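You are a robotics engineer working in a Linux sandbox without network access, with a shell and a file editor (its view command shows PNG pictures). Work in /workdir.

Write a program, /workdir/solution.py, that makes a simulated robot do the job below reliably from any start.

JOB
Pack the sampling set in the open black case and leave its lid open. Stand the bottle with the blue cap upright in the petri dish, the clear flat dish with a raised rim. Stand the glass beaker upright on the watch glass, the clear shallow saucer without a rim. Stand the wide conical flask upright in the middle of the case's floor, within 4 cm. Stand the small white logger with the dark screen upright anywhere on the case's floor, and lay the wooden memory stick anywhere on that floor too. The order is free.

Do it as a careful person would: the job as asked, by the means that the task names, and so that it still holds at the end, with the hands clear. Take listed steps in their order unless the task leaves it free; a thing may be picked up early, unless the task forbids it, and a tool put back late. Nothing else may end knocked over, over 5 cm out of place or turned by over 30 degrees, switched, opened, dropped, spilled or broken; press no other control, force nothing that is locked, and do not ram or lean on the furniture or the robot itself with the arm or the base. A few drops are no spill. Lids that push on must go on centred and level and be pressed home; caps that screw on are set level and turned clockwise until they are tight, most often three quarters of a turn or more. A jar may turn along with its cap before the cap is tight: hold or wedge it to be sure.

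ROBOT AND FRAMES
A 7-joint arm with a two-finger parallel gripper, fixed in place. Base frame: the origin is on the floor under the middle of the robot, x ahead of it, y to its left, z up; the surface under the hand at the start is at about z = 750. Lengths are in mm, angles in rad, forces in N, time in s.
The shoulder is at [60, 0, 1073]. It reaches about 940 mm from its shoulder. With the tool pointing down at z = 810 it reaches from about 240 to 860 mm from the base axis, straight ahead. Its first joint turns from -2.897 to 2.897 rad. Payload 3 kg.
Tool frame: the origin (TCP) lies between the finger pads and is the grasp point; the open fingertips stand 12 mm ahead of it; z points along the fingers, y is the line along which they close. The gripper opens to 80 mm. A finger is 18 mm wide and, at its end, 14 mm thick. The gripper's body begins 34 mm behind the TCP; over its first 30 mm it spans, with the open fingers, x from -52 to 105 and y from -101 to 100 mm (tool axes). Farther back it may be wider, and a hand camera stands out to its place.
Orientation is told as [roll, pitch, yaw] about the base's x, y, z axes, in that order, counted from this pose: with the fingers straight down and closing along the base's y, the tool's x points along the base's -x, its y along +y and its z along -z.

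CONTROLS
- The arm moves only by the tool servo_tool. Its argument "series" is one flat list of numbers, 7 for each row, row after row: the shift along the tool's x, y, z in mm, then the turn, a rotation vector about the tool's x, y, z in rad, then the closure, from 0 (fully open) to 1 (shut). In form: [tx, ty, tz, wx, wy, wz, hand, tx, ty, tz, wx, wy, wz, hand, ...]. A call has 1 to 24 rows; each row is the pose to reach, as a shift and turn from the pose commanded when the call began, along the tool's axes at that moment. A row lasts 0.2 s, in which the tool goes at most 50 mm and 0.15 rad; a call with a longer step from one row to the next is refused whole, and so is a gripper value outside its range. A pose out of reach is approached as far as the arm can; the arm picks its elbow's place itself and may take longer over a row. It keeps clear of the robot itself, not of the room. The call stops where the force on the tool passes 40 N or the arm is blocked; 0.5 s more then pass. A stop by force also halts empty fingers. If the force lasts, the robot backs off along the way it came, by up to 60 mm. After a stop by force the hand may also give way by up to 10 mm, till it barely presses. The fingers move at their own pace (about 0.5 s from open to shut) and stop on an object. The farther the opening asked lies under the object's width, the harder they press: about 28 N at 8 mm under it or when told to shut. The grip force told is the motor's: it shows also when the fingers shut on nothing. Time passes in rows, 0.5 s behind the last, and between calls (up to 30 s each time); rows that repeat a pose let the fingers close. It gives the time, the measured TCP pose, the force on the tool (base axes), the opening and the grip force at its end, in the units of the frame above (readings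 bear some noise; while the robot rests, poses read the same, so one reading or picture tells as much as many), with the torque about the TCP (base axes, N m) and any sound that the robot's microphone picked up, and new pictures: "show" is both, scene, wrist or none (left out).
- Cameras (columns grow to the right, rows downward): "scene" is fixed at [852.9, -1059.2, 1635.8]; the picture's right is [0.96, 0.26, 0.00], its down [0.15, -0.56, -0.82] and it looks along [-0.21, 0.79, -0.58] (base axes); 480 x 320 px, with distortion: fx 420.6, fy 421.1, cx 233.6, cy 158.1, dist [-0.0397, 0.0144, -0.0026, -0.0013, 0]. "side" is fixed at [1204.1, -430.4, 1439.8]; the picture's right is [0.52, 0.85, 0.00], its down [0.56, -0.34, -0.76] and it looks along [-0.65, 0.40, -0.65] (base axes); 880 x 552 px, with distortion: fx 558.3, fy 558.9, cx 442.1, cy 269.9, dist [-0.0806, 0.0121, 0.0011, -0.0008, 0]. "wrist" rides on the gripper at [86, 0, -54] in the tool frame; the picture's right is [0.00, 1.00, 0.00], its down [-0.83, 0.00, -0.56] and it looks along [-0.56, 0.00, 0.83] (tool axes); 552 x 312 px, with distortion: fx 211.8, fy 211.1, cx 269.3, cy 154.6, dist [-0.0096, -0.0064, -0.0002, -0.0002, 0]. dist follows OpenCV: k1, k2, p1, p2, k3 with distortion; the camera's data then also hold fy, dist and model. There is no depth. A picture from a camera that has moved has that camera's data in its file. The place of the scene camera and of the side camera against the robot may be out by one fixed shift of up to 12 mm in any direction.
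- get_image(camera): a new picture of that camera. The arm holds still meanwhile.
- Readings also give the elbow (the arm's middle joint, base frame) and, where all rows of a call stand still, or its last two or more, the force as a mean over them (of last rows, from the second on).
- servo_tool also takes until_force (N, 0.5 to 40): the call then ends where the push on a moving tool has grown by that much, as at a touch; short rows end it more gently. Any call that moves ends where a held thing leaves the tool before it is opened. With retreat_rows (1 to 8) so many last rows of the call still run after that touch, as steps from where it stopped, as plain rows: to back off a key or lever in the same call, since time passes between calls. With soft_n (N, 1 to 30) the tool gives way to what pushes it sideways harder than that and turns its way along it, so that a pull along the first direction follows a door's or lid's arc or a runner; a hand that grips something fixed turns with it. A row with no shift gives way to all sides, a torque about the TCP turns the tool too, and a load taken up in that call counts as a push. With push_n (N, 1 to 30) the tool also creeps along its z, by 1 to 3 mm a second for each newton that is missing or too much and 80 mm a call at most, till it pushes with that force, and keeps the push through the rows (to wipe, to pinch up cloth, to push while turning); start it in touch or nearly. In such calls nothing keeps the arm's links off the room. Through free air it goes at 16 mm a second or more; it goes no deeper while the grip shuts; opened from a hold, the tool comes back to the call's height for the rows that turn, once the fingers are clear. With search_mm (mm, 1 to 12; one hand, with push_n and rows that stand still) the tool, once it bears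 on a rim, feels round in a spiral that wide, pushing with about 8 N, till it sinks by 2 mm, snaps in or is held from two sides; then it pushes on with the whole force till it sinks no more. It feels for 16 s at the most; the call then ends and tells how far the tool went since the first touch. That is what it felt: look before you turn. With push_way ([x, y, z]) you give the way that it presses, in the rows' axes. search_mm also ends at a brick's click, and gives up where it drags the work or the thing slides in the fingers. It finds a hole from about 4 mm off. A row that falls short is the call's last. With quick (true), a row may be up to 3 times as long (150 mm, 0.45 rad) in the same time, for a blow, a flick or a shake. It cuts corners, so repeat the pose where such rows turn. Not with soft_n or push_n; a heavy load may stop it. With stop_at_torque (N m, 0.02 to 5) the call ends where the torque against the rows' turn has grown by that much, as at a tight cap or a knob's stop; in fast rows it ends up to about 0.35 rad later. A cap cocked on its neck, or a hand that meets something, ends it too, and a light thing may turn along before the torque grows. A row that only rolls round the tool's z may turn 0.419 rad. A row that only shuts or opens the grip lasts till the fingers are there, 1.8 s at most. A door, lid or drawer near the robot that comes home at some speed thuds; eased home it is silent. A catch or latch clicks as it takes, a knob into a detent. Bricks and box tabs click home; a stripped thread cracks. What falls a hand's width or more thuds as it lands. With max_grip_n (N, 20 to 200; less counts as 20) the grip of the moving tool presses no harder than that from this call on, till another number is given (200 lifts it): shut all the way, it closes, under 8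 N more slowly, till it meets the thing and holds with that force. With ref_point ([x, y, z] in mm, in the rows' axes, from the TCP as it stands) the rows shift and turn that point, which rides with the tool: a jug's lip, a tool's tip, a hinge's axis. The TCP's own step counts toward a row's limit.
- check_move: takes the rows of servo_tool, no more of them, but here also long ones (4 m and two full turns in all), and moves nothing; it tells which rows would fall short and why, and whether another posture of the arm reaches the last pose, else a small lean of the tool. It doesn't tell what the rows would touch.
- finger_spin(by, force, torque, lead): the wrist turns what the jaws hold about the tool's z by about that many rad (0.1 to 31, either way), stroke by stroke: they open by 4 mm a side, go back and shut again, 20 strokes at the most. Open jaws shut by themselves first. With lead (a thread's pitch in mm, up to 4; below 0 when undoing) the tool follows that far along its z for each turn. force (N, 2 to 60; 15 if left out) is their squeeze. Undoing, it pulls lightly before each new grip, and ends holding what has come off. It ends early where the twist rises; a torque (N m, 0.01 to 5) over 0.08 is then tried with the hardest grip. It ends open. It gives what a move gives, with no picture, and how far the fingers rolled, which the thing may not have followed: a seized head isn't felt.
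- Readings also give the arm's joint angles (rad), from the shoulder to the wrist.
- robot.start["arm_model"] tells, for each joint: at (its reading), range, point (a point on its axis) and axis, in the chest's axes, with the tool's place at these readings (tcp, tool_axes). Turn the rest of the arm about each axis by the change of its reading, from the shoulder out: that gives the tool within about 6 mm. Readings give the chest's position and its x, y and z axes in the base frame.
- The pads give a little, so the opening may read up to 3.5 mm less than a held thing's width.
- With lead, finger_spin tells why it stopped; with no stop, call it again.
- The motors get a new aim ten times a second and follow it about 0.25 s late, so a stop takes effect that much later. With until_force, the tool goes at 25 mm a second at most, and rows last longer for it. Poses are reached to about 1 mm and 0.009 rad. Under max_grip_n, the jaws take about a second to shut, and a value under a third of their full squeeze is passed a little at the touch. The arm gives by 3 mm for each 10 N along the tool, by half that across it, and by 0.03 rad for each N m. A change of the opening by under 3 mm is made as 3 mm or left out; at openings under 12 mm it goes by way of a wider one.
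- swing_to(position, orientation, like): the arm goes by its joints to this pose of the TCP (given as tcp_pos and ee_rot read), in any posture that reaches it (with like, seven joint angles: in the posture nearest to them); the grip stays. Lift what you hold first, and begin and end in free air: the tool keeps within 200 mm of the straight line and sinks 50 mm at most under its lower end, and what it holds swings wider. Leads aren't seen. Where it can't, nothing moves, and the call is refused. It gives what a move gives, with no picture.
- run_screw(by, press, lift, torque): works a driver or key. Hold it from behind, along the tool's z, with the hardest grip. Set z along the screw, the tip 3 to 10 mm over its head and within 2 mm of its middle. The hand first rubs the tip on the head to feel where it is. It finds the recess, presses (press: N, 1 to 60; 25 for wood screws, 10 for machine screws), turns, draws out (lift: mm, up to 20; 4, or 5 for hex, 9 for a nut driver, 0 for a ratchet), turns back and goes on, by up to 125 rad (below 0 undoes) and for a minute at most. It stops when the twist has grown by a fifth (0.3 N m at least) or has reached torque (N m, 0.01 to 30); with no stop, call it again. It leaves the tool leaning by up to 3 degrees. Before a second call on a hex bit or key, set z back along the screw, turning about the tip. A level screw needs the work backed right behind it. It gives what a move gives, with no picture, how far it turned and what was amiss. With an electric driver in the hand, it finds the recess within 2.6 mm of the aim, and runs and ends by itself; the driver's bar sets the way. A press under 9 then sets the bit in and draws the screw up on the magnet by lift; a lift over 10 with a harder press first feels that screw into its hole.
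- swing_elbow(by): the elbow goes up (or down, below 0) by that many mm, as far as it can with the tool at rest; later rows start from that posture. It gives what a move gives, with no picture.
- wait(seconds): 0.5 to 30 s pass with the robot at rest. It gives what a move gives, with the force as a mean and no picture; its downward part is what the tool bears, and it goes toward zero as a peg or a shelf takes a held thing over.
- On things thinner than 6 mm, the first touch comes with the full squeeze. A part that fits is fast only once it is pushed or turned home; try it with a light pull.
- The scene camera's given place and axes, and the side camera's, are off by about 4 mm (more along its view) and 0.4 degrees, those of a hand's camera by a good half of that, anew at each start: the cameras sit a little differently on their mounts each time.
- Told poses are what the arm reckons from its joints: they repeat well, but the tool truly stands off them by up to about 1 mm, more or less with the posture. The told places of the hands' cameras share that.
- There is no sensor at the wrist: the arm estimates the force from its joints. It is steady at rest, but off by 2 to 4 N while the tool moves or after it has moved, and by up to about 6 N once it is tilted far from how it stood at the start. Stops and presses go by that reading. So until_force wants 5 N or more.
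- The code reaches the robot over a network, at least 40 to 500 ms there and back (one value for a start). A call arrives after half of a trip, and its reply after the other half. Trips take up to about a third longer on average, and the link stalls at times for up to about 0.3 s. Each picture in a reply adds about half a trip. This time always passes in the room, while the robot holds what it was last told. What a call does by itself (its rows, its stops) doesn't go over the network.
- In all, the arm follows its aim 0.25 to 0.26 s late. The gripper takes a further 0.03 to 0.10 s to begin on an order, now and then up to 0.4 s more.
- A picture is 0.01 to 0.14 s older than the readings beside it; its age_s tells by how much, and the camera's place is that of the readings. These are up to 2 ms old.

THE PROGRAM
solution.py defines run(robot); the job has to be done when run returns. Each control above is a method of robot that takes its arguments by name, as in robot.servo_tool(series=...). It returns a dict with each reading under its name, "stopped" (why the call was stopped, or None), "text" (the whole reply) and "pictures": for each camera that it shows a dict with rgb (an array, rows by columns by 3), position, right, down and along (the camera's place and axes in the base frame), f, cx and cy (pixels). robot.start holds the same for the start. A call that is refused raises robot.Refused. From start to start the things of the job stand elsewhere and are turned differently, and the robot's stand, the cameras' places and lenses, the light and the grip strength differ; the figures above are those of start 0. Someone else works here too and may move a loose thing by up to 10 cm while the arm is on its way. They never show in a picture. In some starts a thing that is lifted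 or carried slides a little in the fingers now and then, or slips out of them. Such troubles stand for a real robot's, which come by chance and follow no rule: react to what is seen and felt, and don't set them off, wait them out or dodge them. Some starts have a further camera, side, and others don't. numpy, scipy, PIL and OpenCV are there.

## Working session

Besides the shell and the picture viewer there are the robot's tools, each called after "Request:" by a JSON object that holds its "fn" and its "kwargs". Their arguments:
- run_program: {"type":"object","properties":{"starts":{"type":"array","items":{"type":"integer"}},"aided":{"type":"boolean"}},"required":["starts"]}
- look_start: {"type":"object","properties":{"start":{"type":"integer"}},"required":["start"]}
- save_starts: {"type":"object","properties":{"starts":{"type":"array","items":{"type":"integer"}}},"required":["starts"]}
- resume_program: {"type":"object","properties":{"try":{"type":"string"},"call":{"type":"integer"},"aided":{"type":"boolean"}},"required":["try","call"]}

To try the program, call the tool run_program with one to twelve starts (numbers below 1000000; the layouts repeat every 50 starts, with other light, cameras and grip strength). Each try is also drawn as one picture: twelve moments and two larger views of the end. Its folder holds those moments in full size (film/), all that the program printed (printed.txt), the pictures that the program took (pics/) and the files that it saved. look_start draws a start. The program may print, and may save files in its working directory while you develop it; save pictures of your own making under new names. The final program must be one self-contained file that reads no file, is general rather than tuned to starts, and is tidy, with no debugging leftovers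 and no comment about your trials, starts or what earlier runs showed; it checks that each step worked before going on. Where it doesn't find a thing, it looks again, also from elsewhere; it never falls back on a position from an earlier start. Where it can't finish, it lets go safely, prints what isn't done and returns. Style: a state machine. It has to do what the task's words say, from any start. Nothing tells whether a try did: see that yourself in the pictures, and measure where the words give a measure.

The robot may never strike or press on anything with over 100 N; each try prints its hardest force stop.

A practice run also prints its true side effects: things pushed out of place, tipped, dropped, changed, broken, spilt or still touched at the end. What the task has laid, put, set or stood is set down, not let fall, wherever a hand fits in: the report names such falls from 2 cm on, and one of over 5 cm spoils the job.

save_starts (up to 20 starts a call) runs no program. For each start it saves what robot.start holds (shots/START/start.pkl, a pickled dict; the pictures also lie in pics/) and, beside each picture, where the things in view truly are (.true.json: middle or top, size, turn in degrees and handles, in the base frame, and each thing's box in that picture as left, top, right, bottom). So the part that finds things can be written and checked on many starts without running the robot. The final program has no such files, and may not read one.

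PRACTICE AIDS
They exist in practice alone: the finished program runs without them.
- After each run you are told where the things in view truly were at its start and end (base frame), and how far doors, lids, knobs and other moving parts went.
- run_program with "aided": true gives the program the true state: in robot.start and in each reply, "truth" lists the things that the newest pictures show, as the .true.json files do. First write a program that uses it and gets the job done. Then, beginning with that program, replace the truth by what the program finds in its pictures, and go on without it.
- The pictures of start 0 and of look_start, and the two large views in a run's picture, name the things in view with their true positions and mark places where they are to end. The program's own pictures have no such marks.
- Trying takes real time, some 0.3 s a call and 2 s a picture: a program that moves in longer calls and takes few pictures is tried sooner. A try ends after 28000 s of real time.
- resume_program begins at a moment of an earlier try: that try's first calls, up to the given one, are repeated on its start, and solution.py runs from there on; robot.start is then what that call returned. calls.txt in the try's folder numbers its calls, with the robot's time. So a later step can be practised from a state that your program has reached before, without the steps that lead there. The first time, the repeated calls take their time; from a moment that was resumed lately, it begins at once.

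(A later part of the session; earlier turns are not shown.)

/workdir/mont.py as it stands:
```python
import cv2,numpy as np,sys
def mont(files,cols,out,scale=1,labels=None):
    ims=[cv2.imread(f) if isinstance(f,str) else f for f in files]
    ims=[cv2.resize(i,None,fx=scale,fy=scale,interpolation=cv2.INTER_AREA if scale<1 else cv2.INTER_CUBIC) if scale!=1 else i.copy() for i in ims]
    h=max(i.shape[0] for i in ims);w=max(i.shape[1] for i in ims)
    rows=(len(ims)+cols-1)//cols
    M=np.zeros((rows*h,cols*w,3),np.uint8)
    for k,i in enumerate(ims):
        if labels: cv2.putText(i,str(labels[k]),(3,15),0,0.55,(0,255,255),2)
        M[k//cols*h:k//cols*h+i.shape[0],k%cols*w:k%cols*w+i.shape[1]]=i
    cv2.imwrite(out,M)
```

View /workdir/v/side0.png

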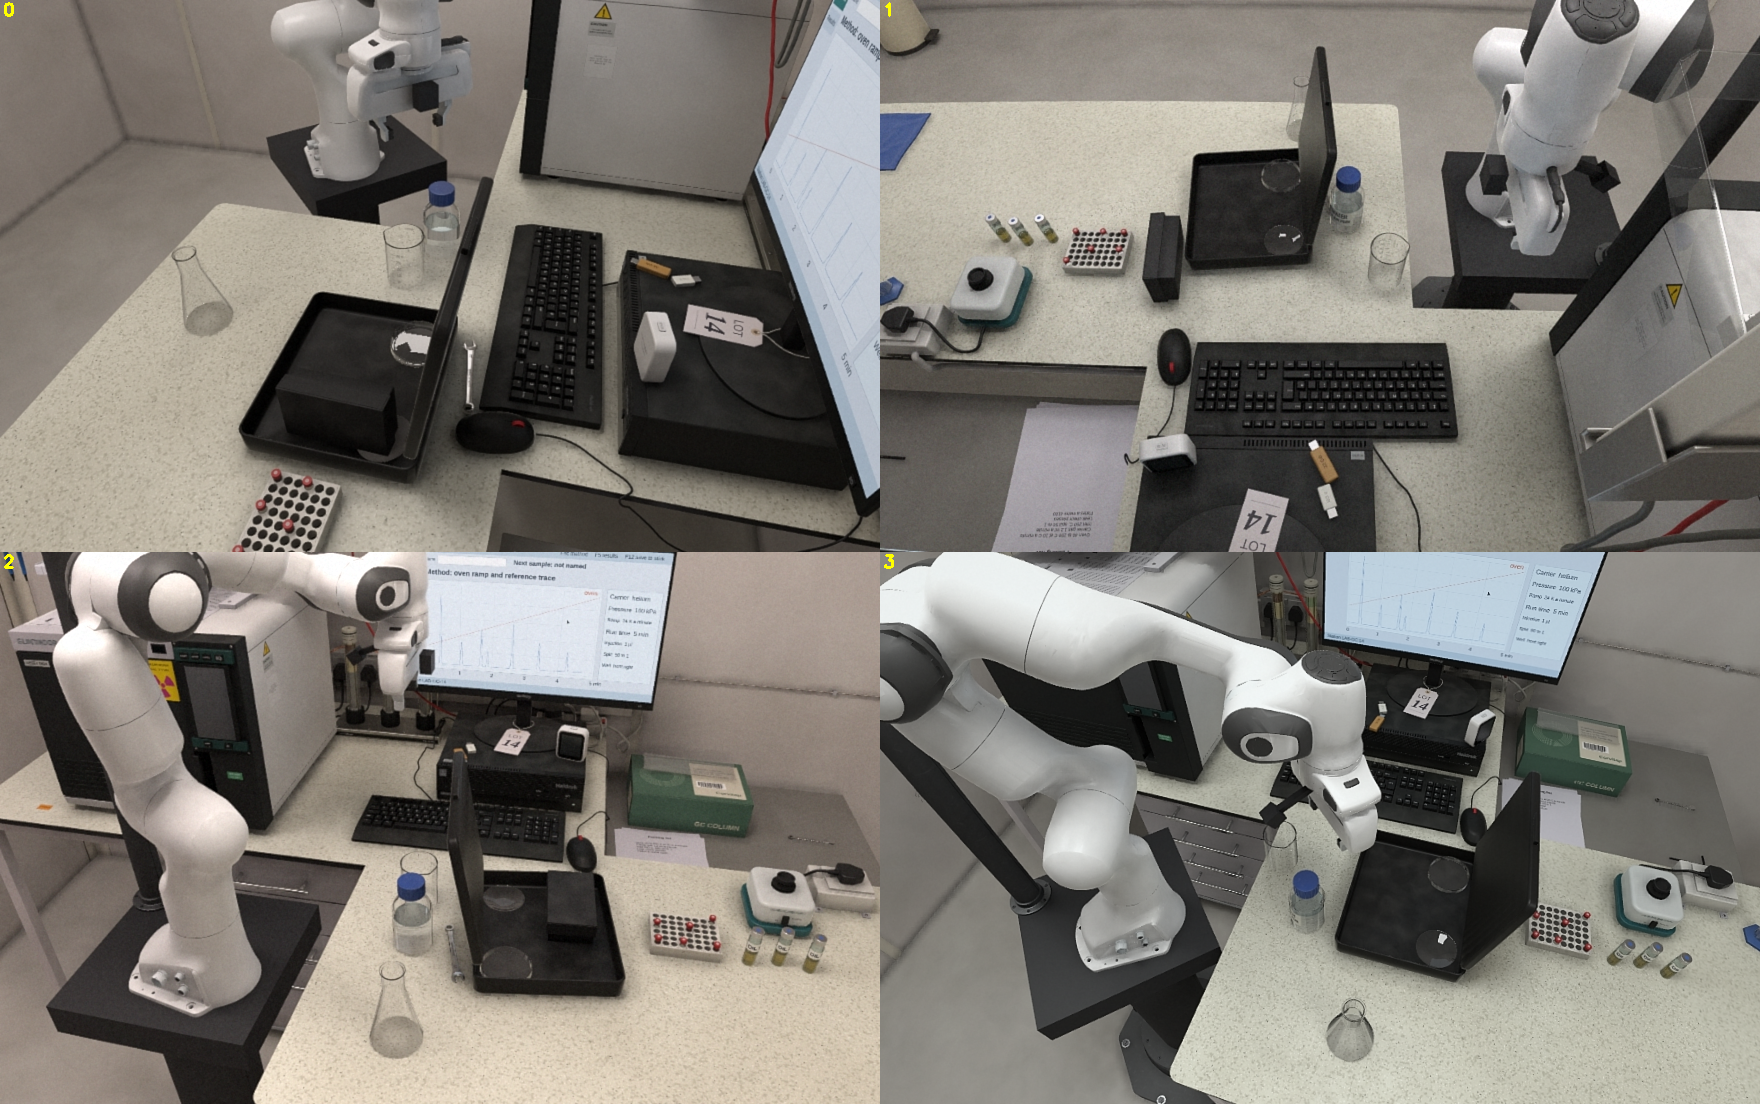

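View /workdir/v/scene0.png

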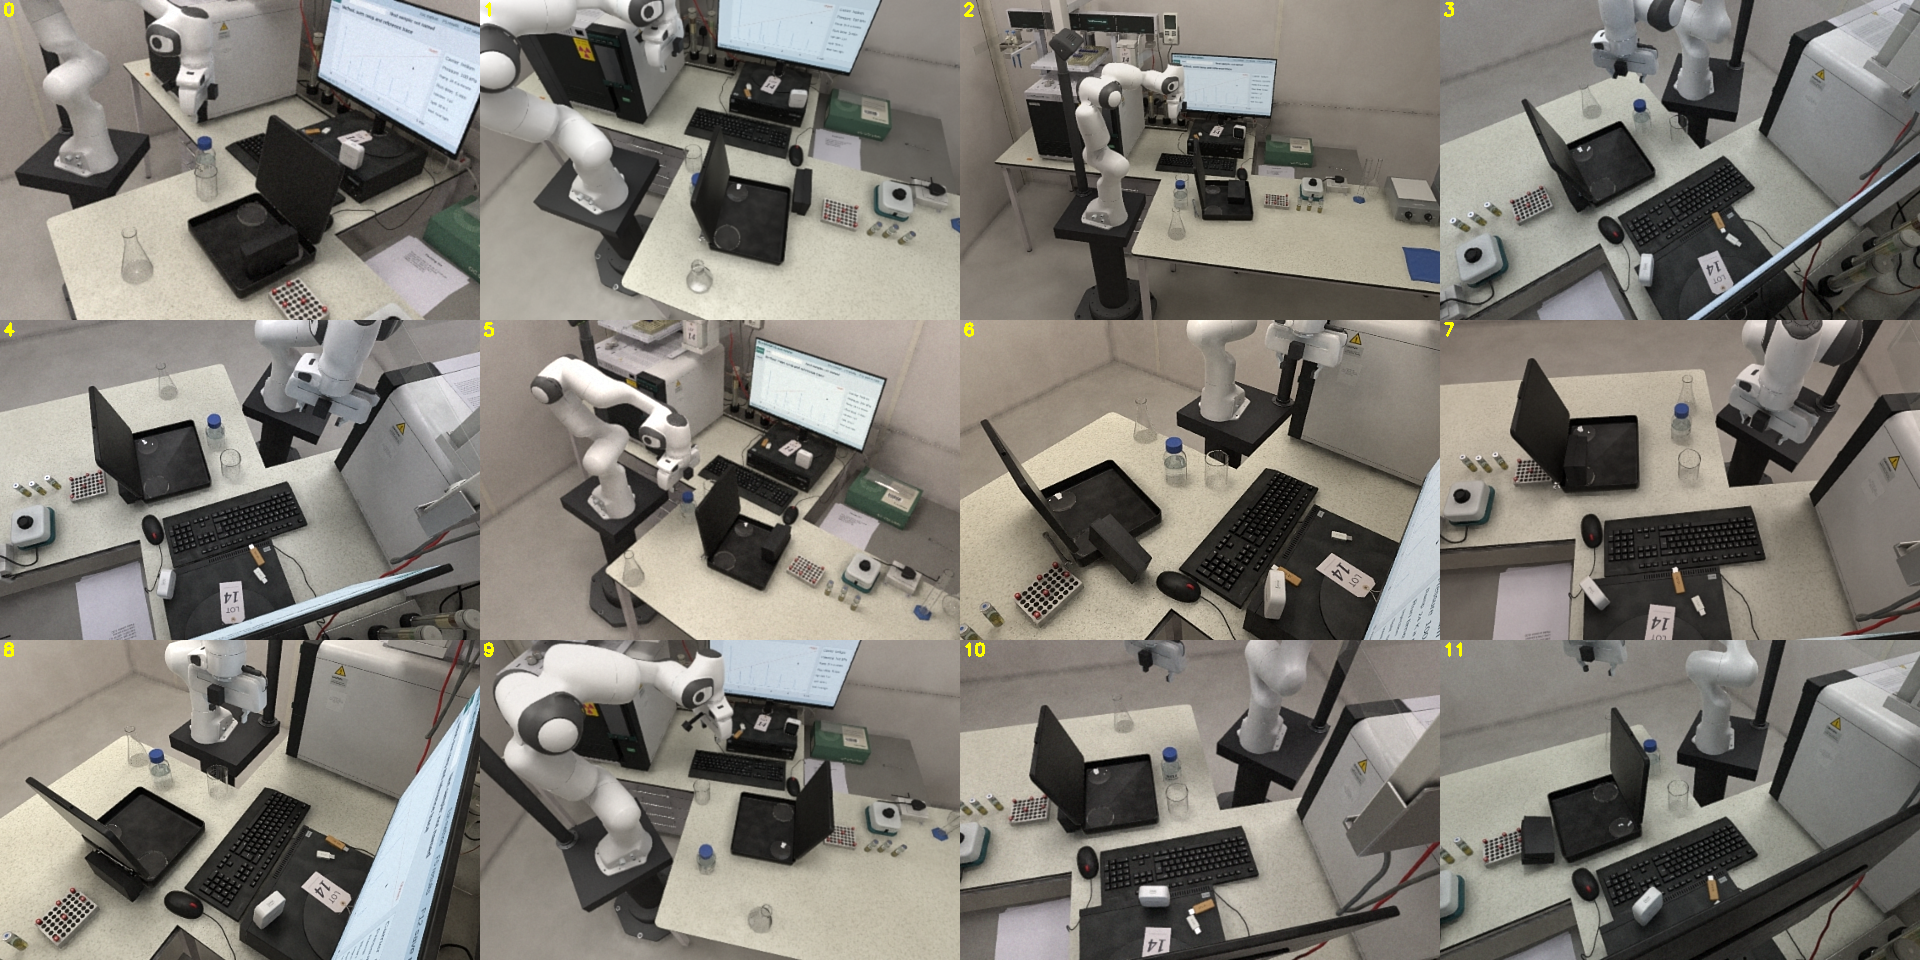

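View /workdir/v/wrist0.png

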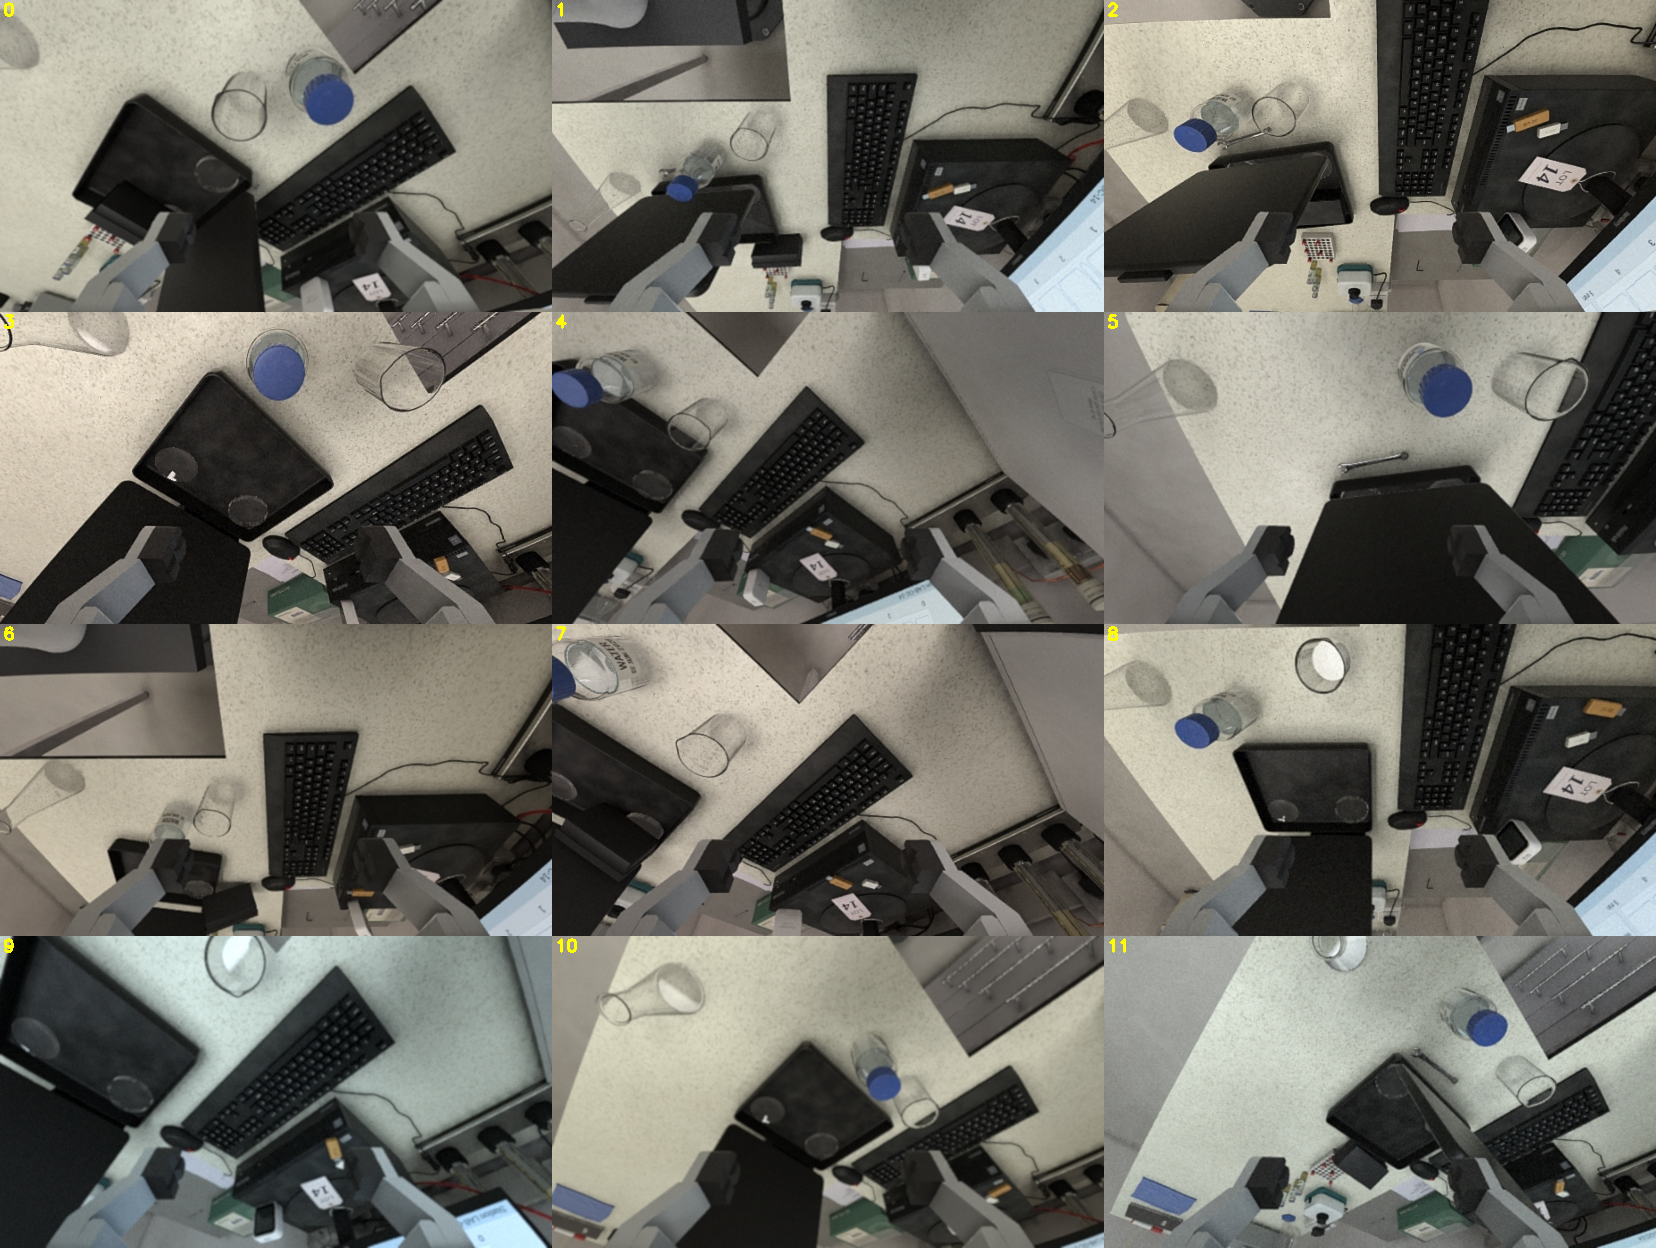

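View /workdir/v/side4.png

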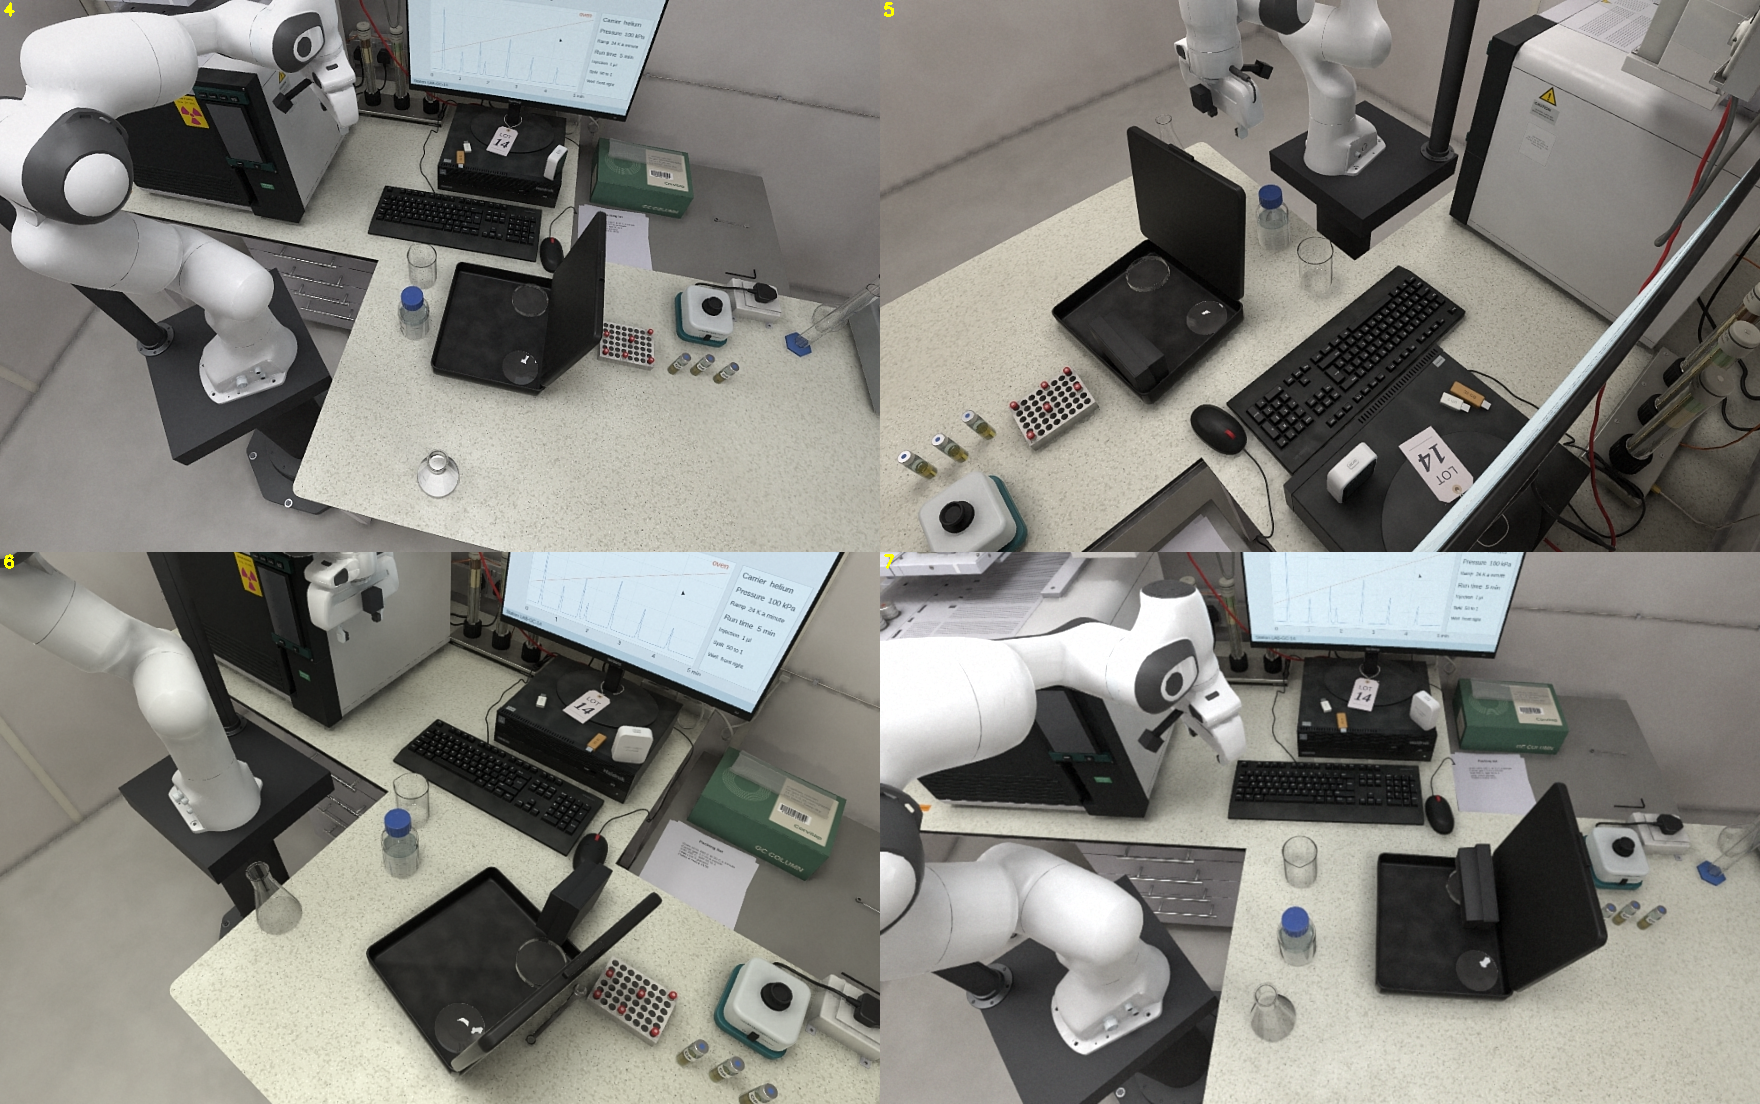

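View /workdir/v/scene12.png

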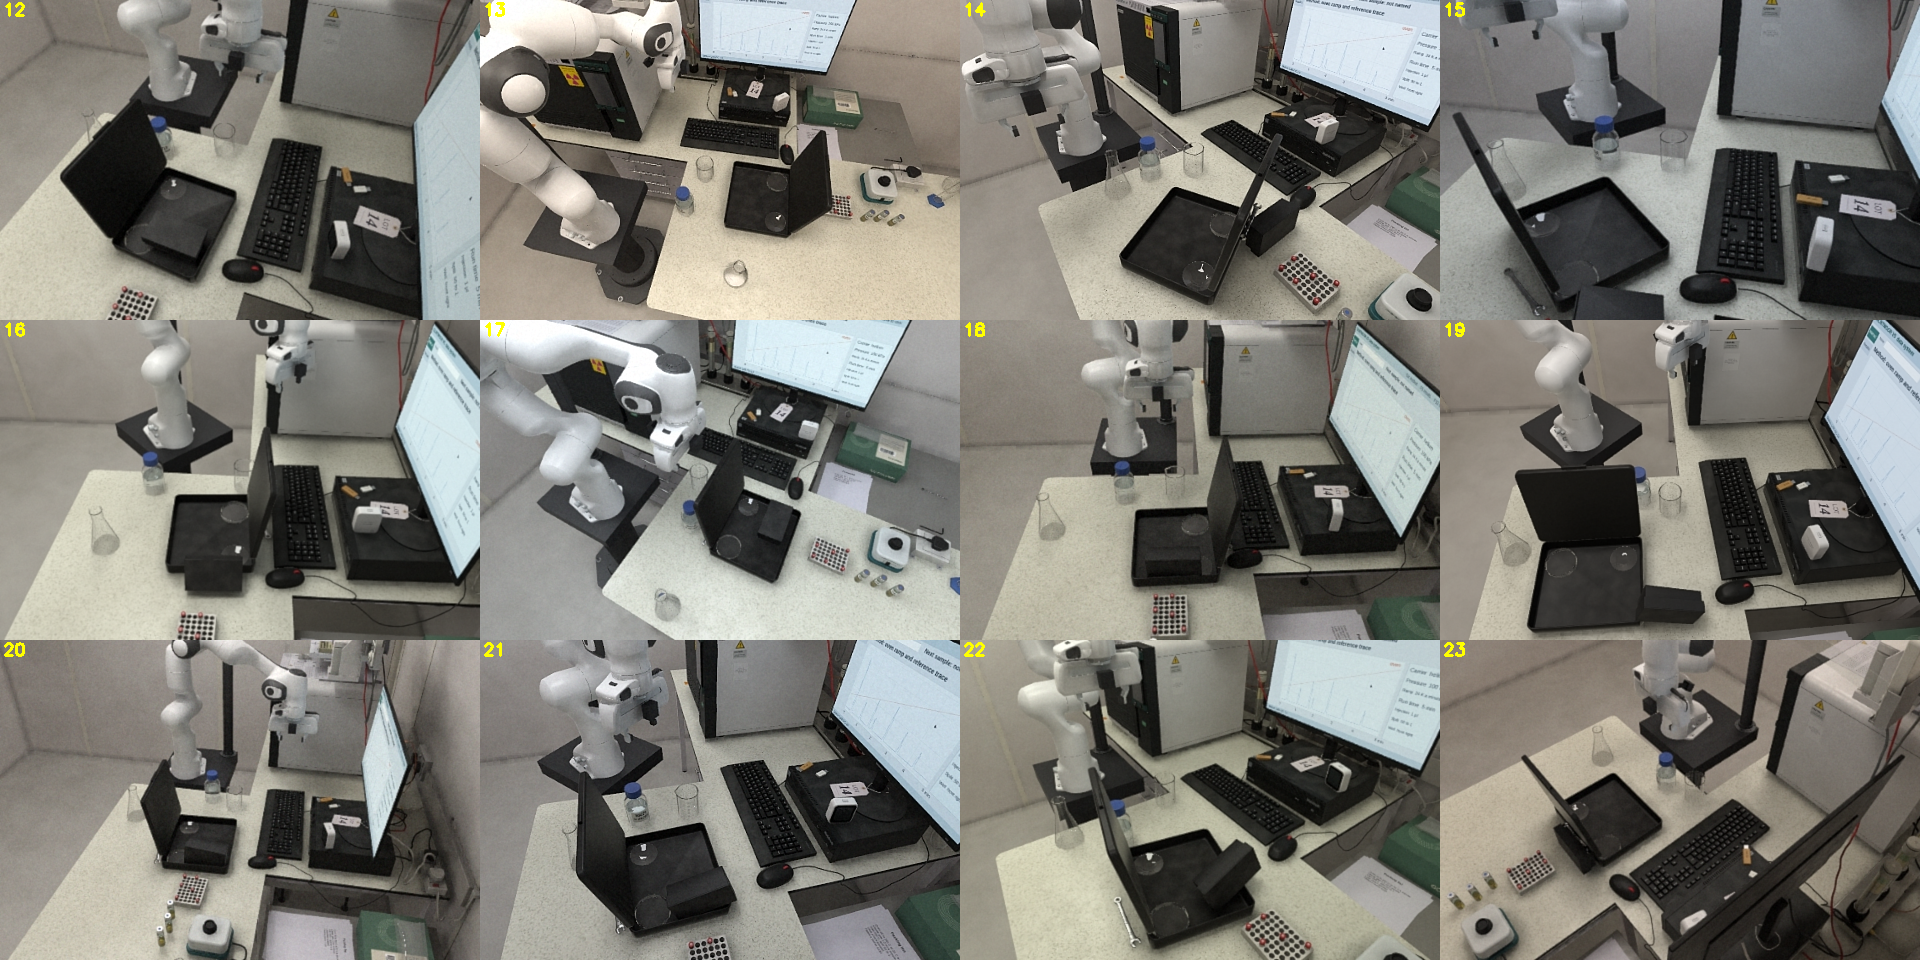

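View /workdir/v/scene24.png

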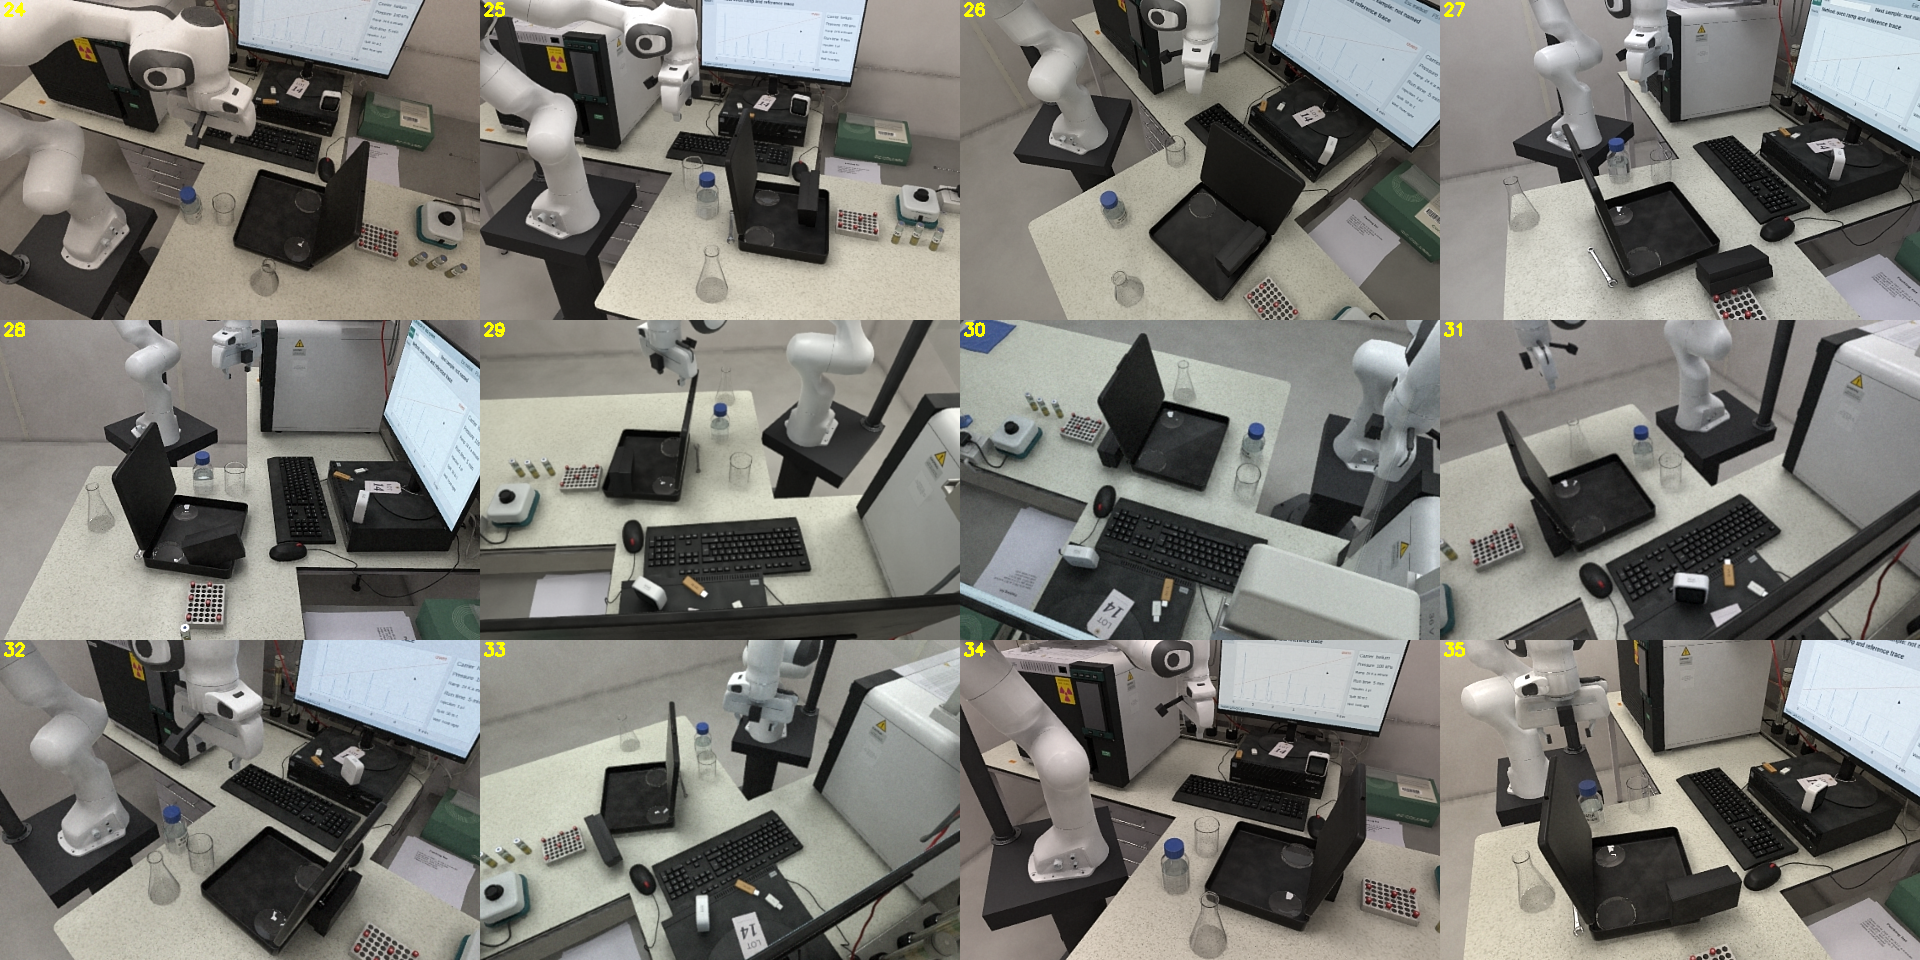

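Request:
{"fn": "save_starts", "kwargs": {"starts": [40,41,42,43,44,45,46,47,48,49,50,51,52,53,54,55,56,57,58,59]}}

```text
shots/40: start.pkl, pics/000_scene.true.json, pics/000_wrist.true.json, pics/000_side.true.json
shots/41: start.pkl, pics/000_scene.true.json, pics/000_wrist.true.json, pics/000_side.true.json
shots/42: start.pkl, pics/000_scene.true.json, pics/000_wrist.true.json, pics/000_side.true.json
shots/43: start.pkl, pics/000_scene.true.json, pics/000_wrist.true.json, pics/000_side.true.json
shots/44: start.pkl, pics/000_scene.true.json, pics/000_wrist.true.json, pics/000_side.true.json
shots/45: start.pkl, pics/000_scene.true.json, pics/000_wrist.true.json, pics/000_side.true.json
shots/46: start.pkl, pics/000_scene.true.json, pics/000_wrist.true.json, pics/000_side.true.json
shots/47: start.pkl, pics/000_scene.true.json, pics/000_wrist.true.json, pics/000_side.true.json
shots/48: start.pkl, pics/000_scene.true.json, pics/000_wrist.true.json, pics/000_side.true.json
shots/49: start.pkl, pics/000_scene.true.json, pics/000_wrist.true.json, pics/000_side.true.json
shots/50: start.pkl, pics/000_scene.true.json, pics/000_wrist.true.json, pics/000_side.true.json
shots/51: start.pkl, pics/000_scene.true.json, pics/000_wrist.true.json, pics/000_side.true.json
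shots/52: start.pkl, pics/000_scene.true.json, pics/000_wrist.true.json, pics/000_side.true.json
shots/53: start.pkl, pics/000_scene.true.json, pics/000_wrist.true.json, pics/000_side.true.json
shots/54: start.pkl, pics/000_scene.true.json, pics/000_wrist.true.json, pics/000_side.true.json
shots/55: start.pkl, pics/000_scene.true.json, pics/000_wrist.true.json, pics/000_side.true.json
shots/56: start.pkl, pics/000_scene.true.json, pics/000_wrist.true.json, pics/000_side.true.json
shots/57: start.pkl, pics/000_scene.true.json, pics/000_wrist.true.json, pics/000_side.true.json
shots/58: start.pkl, pics/000_scene.true.json, pics/000_wrist.true.json, pics/000_side.true.json
shots/59: start.pkl, pics/000_scene.true.json, pics/000_wrist.true.json, pics/000_side.true.json
```

```bash
cd /workdir; cat > util.py <<'E'
import pickle,json,glob,cv2,numpy as np
from mont import mont
def truth(s):
    T={}
    for f in glob.glob(f'shots/{s}/pics/*.true.json'):
        for t in json.load(open(f))['things']: T[t['name']]=t
    return T
def start(s): return pickle.load(open(f'shots/{s}/start.pkl','rb'))
def proj(c,P):
    P=np.asarray(P,float)-np.asarray(c['position'])
    x=P@np.asarray(c['right']);y=P@np.asarray(c['down']);z=P@np.asarray(c['along'])
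    x=x/z;y=y/z;k1,k2,p1,p2,k3=c.get('dist',[0]*5);r=x*x+y*y
    g=1+k1*r+k2*r*r
    return np.stack([c['cx']+c['f']*(x*g+2*p1*x*y+p2*(r+2*x*x)),c['cy']+c.get('fy',c['f'])*(y*g+p1*(r+2*y*y)+2*p2*x*y)],-1)
def gam(im,g=0.55): return (255*(im/255.)**g).astype(np.uint8)
def casepose(T):
    p=np.array(T['petri dish']['centre'][:2]);
    if 'tool case' in T:
        t=T['tool case'];return np.array(t.get('centre',t.get('top'))[:2]),np.radians(t['yaw'])
    a=np.radians(T['petri dish']['yaw']-90);R=np.array([[np.cos(a),-np.sin(a)],[np.sin(a),np.cos(a)]])
    return p-R@[-90,68],a
E
python3 -c "
from util import *
ims=[]
for s in range(50):
    T=truth(s);d=start(s);c,a=casepose(T)
    R=np.array([[np.cos(a),-np.sin(a)],[np.sin(a),np.cos(a)]])
    loc=lambda n:((np.array(T[n]['centre'][:2])-c)@R).round() if n in T else None
    print(s,c.round(),round(np.degrees(a)),loc('petri dish'),T['petri dish']['tilt'],loc('watch glass'),T['watch glass']['tilt'],loc('small black box'),'logger r',round(np.hypot(*T['room logger']['centre'][:2])),'stick r',round(np.hypot(*T['wooden memory stick']['centre'][:2])),list(d['pictures']), 'key',T.get('space key',{}).get('centre'))
    best=None
    for cam in ['side','scene']:
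        if cam not in d['pictures']: continue
        p=d['pictures'][cam];v=(p['position'][:2]-c)@R
        sc=(v[1]<150)*2+(cam=='side')
        if best is None or sc>best[0]: best=(sc,p)
    p=best[1];u=proj(p,[*c,790]);r=p['f']*230/np.linalg.norm(p['position']-[*c,790])
    M=np.array([[r/190,0,u[0]-r],[0,r/190,u[1]-r]])
    ims.append(gam(cv2.warpAffine(p['rgb'][...,::-1],M,(380,380),flags=cv2.WARP_INVERSE_MAP|cv2.INTER_CUBIC)))
mont(ims[:20],5,'v/a.png',1,list(range(20)));mont(ims[20:35],5,'v/b.png',1,list(range(20,35)));mont(ims[35:],5,'v/c.png',1,list(range(35,50)))
"
```

```text
0 [ 682. -260.] -44 [-90.  67.] 0 [90. 67.] 9 None logger r 932 stick r 819 ['scene', 'wrist', 'side'] key [622.0, 120.0, 771.0]
1 [601.  72.] 95 [-90.  67.] 0 [89. 68.] 0 None logger r 898 stick r 752 ['scene', 'wrist', 'side'] key None
2 [597. 202.] 99 [-89.  68.] 0 [91. 68.] 0 None logger r 947 stick r 759 ['scene', 'wrist', 'side'] key [305.0, 474.0, 771.0]
3 [ 544. -233.] -135 [-91.  68.] 0 [90. 69.] 0 [-48. 153.] logger r 912 stick r 754 ['scene', 'wrist', 'side'] key None
4 [ 544. -233.] -135 [-91.  68.] 0 [90. 69.] 0 None logger r 917 stick r 755 ['scene', 'wrist', 'side'] key None
5 [673. 137.] 99 [-89.  68.] 0 [91. 68.] 0 [ 60. -79.] logger r 898 stick r 787 ['scene', 'wrist', 'side'] key None
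6 [709.  34.] -104 [-89.  68.] 0 [90. 68.] 0 None logger r 912 stick r 853 ['scene', 'wrist', 'side'] key None
7 [ 576. -317.] -136 [-90.  68.] 0 [90. 67.] 0 None logger r 913 stick r 777 ['scene', 'wrist', 'side'] key None
8 [600. 170.] -90 [-90.  68.] 0 [90. 68.] 0 None logger r 898 stick r 776 ['scene', 'wrist', 'side'] key [355.0, 424.0, 771.0]
9 [ 544. -233.] -135 [-90.  69.] 0 [90. 69.] 0 None logger r 947 stick r 753 ['scene', 'wrist', 'side'] key [551.0, 120.0, 771.0]
10 [ 580. -268.] -135 [-89.  68.] 0 [91. 68.] 0 None logger r 821 stick r 791 ['scene', 'wrist', 'side'] key None
11 [ 601. -274.] 45 [-91.  68.] 0 [91. 68.] 0 None logger r 873 stick r 783 ['scene', 'wrist', 'side'] key None
12 [624. 295.] 175 [-89.  68.] 0 [90. 68.] 0 None logger r 947 stick r 824 ['scene', 'wrist', 'side'] key [355.0, 524.0, 771.0]
13 [650. 220.] -90 [-90.  68.] 0 [90. 68.] 0 None logger r 958 stick r 855 ['scene', 'wrist', 'side'] key None
14 [693.  81.] -60 [-90.  67.] 0 [89. 69.] 0 None logger r 936 stick r 803 ['scene', 'wrist', 'side'] key None
15 [ 612. -275.] -179 [-91.  69.] 0 [89. 68.] 0 None logger r 969 stick r 872 ['scene', 'wrist', 'side'] key None
16 [ 567. -221.] -41 [-90.  69.] 0 [90. 69.] 0 None logger r 901 stick r 800 ['scene', 'wrist', 'side'] key None
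17 [641. 150.] 91 [-91.  68.] 0 [89. 68.] 0 None logger r 908 stick r 747 ['scene', 'wrist', 'side'] key None
18 [648. 205.] 1 [-91.  68.] 0 [93. 67.] 11 None logger r 944 stick r 741 ['scene', 'wrist', 'side'] key [355.0, 424.0, 771.0]
19 [ 547. -379.] 45 [-90.  67.] 0 [91. 68.] 0 None logger r 964 stick r 829 ['scene', 'wrist', 'side'] key None
20 [602. 214.] -177 [-90.  68.] 0 [89. 69.] 0 None logger r 919 stick r 759 ['scene', 'wrist', 'side'] key None
21 [ 589. -255.] 138 [-91.  68.] 0 [89. 68.] 0 [-99. -56.] logger r 918 stick r 798 ['scene', 'wrist', 'side'] key [587.0, 155.0, 771.0]
22 [705.  63.] 168 [-89.  69.] 0 [90. 67.] 0 None logger r 946 stick r 717 ['scene', 'wrist', 'side'] key None
23 [550. 220.] -90 [-90.  68.] 0 [90. 68.] 0 None logger r 947 stick r 736 ['scene', 'wrist', 'side'] key [305.0, 474.0, 771.0]
24 [ 270. -550.] -180 [-90.  68.] 0 [90. 68.] 0 None logger r 955 stick r 795 ['scene', 'wrist', 'side'] key None
25 [691. 148.] 93 [-90.  69.] 0 [91. 67.] 0 None logger r 944 stick r 759 ['scene', 'wrist', 'side'] key [355.0, 424.0, 771.0]
26 [ 579. -339.] -33 [-90.  69.] 0 [90. 68.] 6 None logger r 914 stick r 726 ['scene', 'wrist', 'side'] key [551.0, 49.0, 771.0]
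27 [ 555. -347.] 140 [-91.  68.] 0 [90. 69.] 0 None logger r 972 stick r 820 ['scene', 'wrist', 'side'] key [622.0, 49.0, 771.0]
28 [ 636. -279.] 125 [-90.  68.] 0 [90. 69.] 0 None logger r 964 stick r 841 ['scene', 'wrist', 'side'] key None
29 [ 576. -310.] 38 [-90.  69.] 0 [90. 68.] 0 [ 75. -55.] logger r 888 stick r 811 ['scene', 'wrist', 'side'] key None
30 [609. 191.] -90 [-90.  68.] 0 [90. 68.] 0 None logger r 957 stick r 818 ['scene', 'wrist', 'side'] key None
31 [550. 220.] -90 [-90.  68.] 0 [90. 68.] 0 [-48. 152.] logger r 825 stick r 767 ['scene', 'wrist', 'side'] key None
32 [ 220. -550.] -180 [-90.  68.] 0 [90. 68.] 0 None logger r 839 stick r 774 ['scene', 'wrist', 'side'] key None
33 [ 584. -360.] 26 [-90.  67.] 0 [90. 68.] 0 None logger r 935 stick r 835 ['scene', 'wrist', 'side'] key None
34 [ 509. -268.] -135 [-90.  69.] 0 [91. 68.] 0 None logger r 851 stick r 703 ['scene', 'wrist', 'side'] key [516.0, 84.0, 771.0]
35 [603. 221.] 171 [-90.  69.] 0 [91. 67.] 0 None logger r 942 stick r 823 ['scene', 'wrist', 'side'] key None
36 [ 603. -238.] 44 [-90.  68.] 0 [90. 67.] 0 None logger r 897 stick r 815 ['scene', 'wrist', 'side'] key [587.0, 155.0, 771.0]
37 [745.  -8.] -176 [-89.  68.] 0 [91. 67.] 0 None logger r 944 stick r 879 ['scene', 'wrist', 'side'] key None
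38 [600. 170.] -90 [-90.  68.] 0 [90. 68.] 0 None logger r 944 stick r 787 ['scene', 'wrist', 'side'] key [355.0, 424.0, 771.0]
39 [ 580. -268.] -135 [-89.  68.] 0 [91. 68.] 0 None logger r 871 stick r 813 ['scene', 'wrist', 'side'] key [587.0, 84.0, 771.0]
40 [600. 270.] -90 [-90.  68.] 0 [90. 68.] 0 None logger r 921 stick r 862 ['scene', 'wrist', 'side'] key None
41 [657. 246.] 179 [-90.  68.] 0 [90. 68.] 0 [-84. -56.] logger r 885 stick r 840 ['scene', 'wrist', 'side'] key None
42 [600. 270.] -90 [-90.  68.] 0 [90. 68.] 0 None logger r 901 stick r 853 ['scene', 'wrist', 'side'] key [355.0, 524.0, 771.0]
43 [ 571. -252.] 43 [-89.  68.] 0 [91. 68.] 0 [ 82. -41.] logger r 947 stick r 803 ['scene', 'wrist', 'side'] key None
44 [ 515. -271.] -123 [-90.  68.] 0 [90. 69.] 0 None logger r 945 stick r 768 ['scene', 'wrist', 'side'] key None
45 [632. 241.] 95 [-90.  68.] 0 [89. 68.] 0 None logger r 947 stick r 824 ['scene', 'wrist', 'side'] key None
46 [675.  74.] 145 [-89.  68.] 0 [90. 68.] 0 None logger r 946 stick r 758 ['scene', 'wrist', 'side'] key None
47 [607. 282.] 11 [-91.  68.] 0 [90. 69.] 0 None logger r 927 stick r 835 ['scene', 'wrist', 'side'] key None
48 [650. 220.] -90 [-90.  68.] 0 [90. 68.] 0 None logger r 961 stick r 896 ['scene', 'wrist', 'side'] key None
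49 [ 541. -324.] 50 [-91.  68.] 0 [89. 68.] 0 None logger r 938 stick r 852 ['scene', 'wrist', 'side'] key None
```

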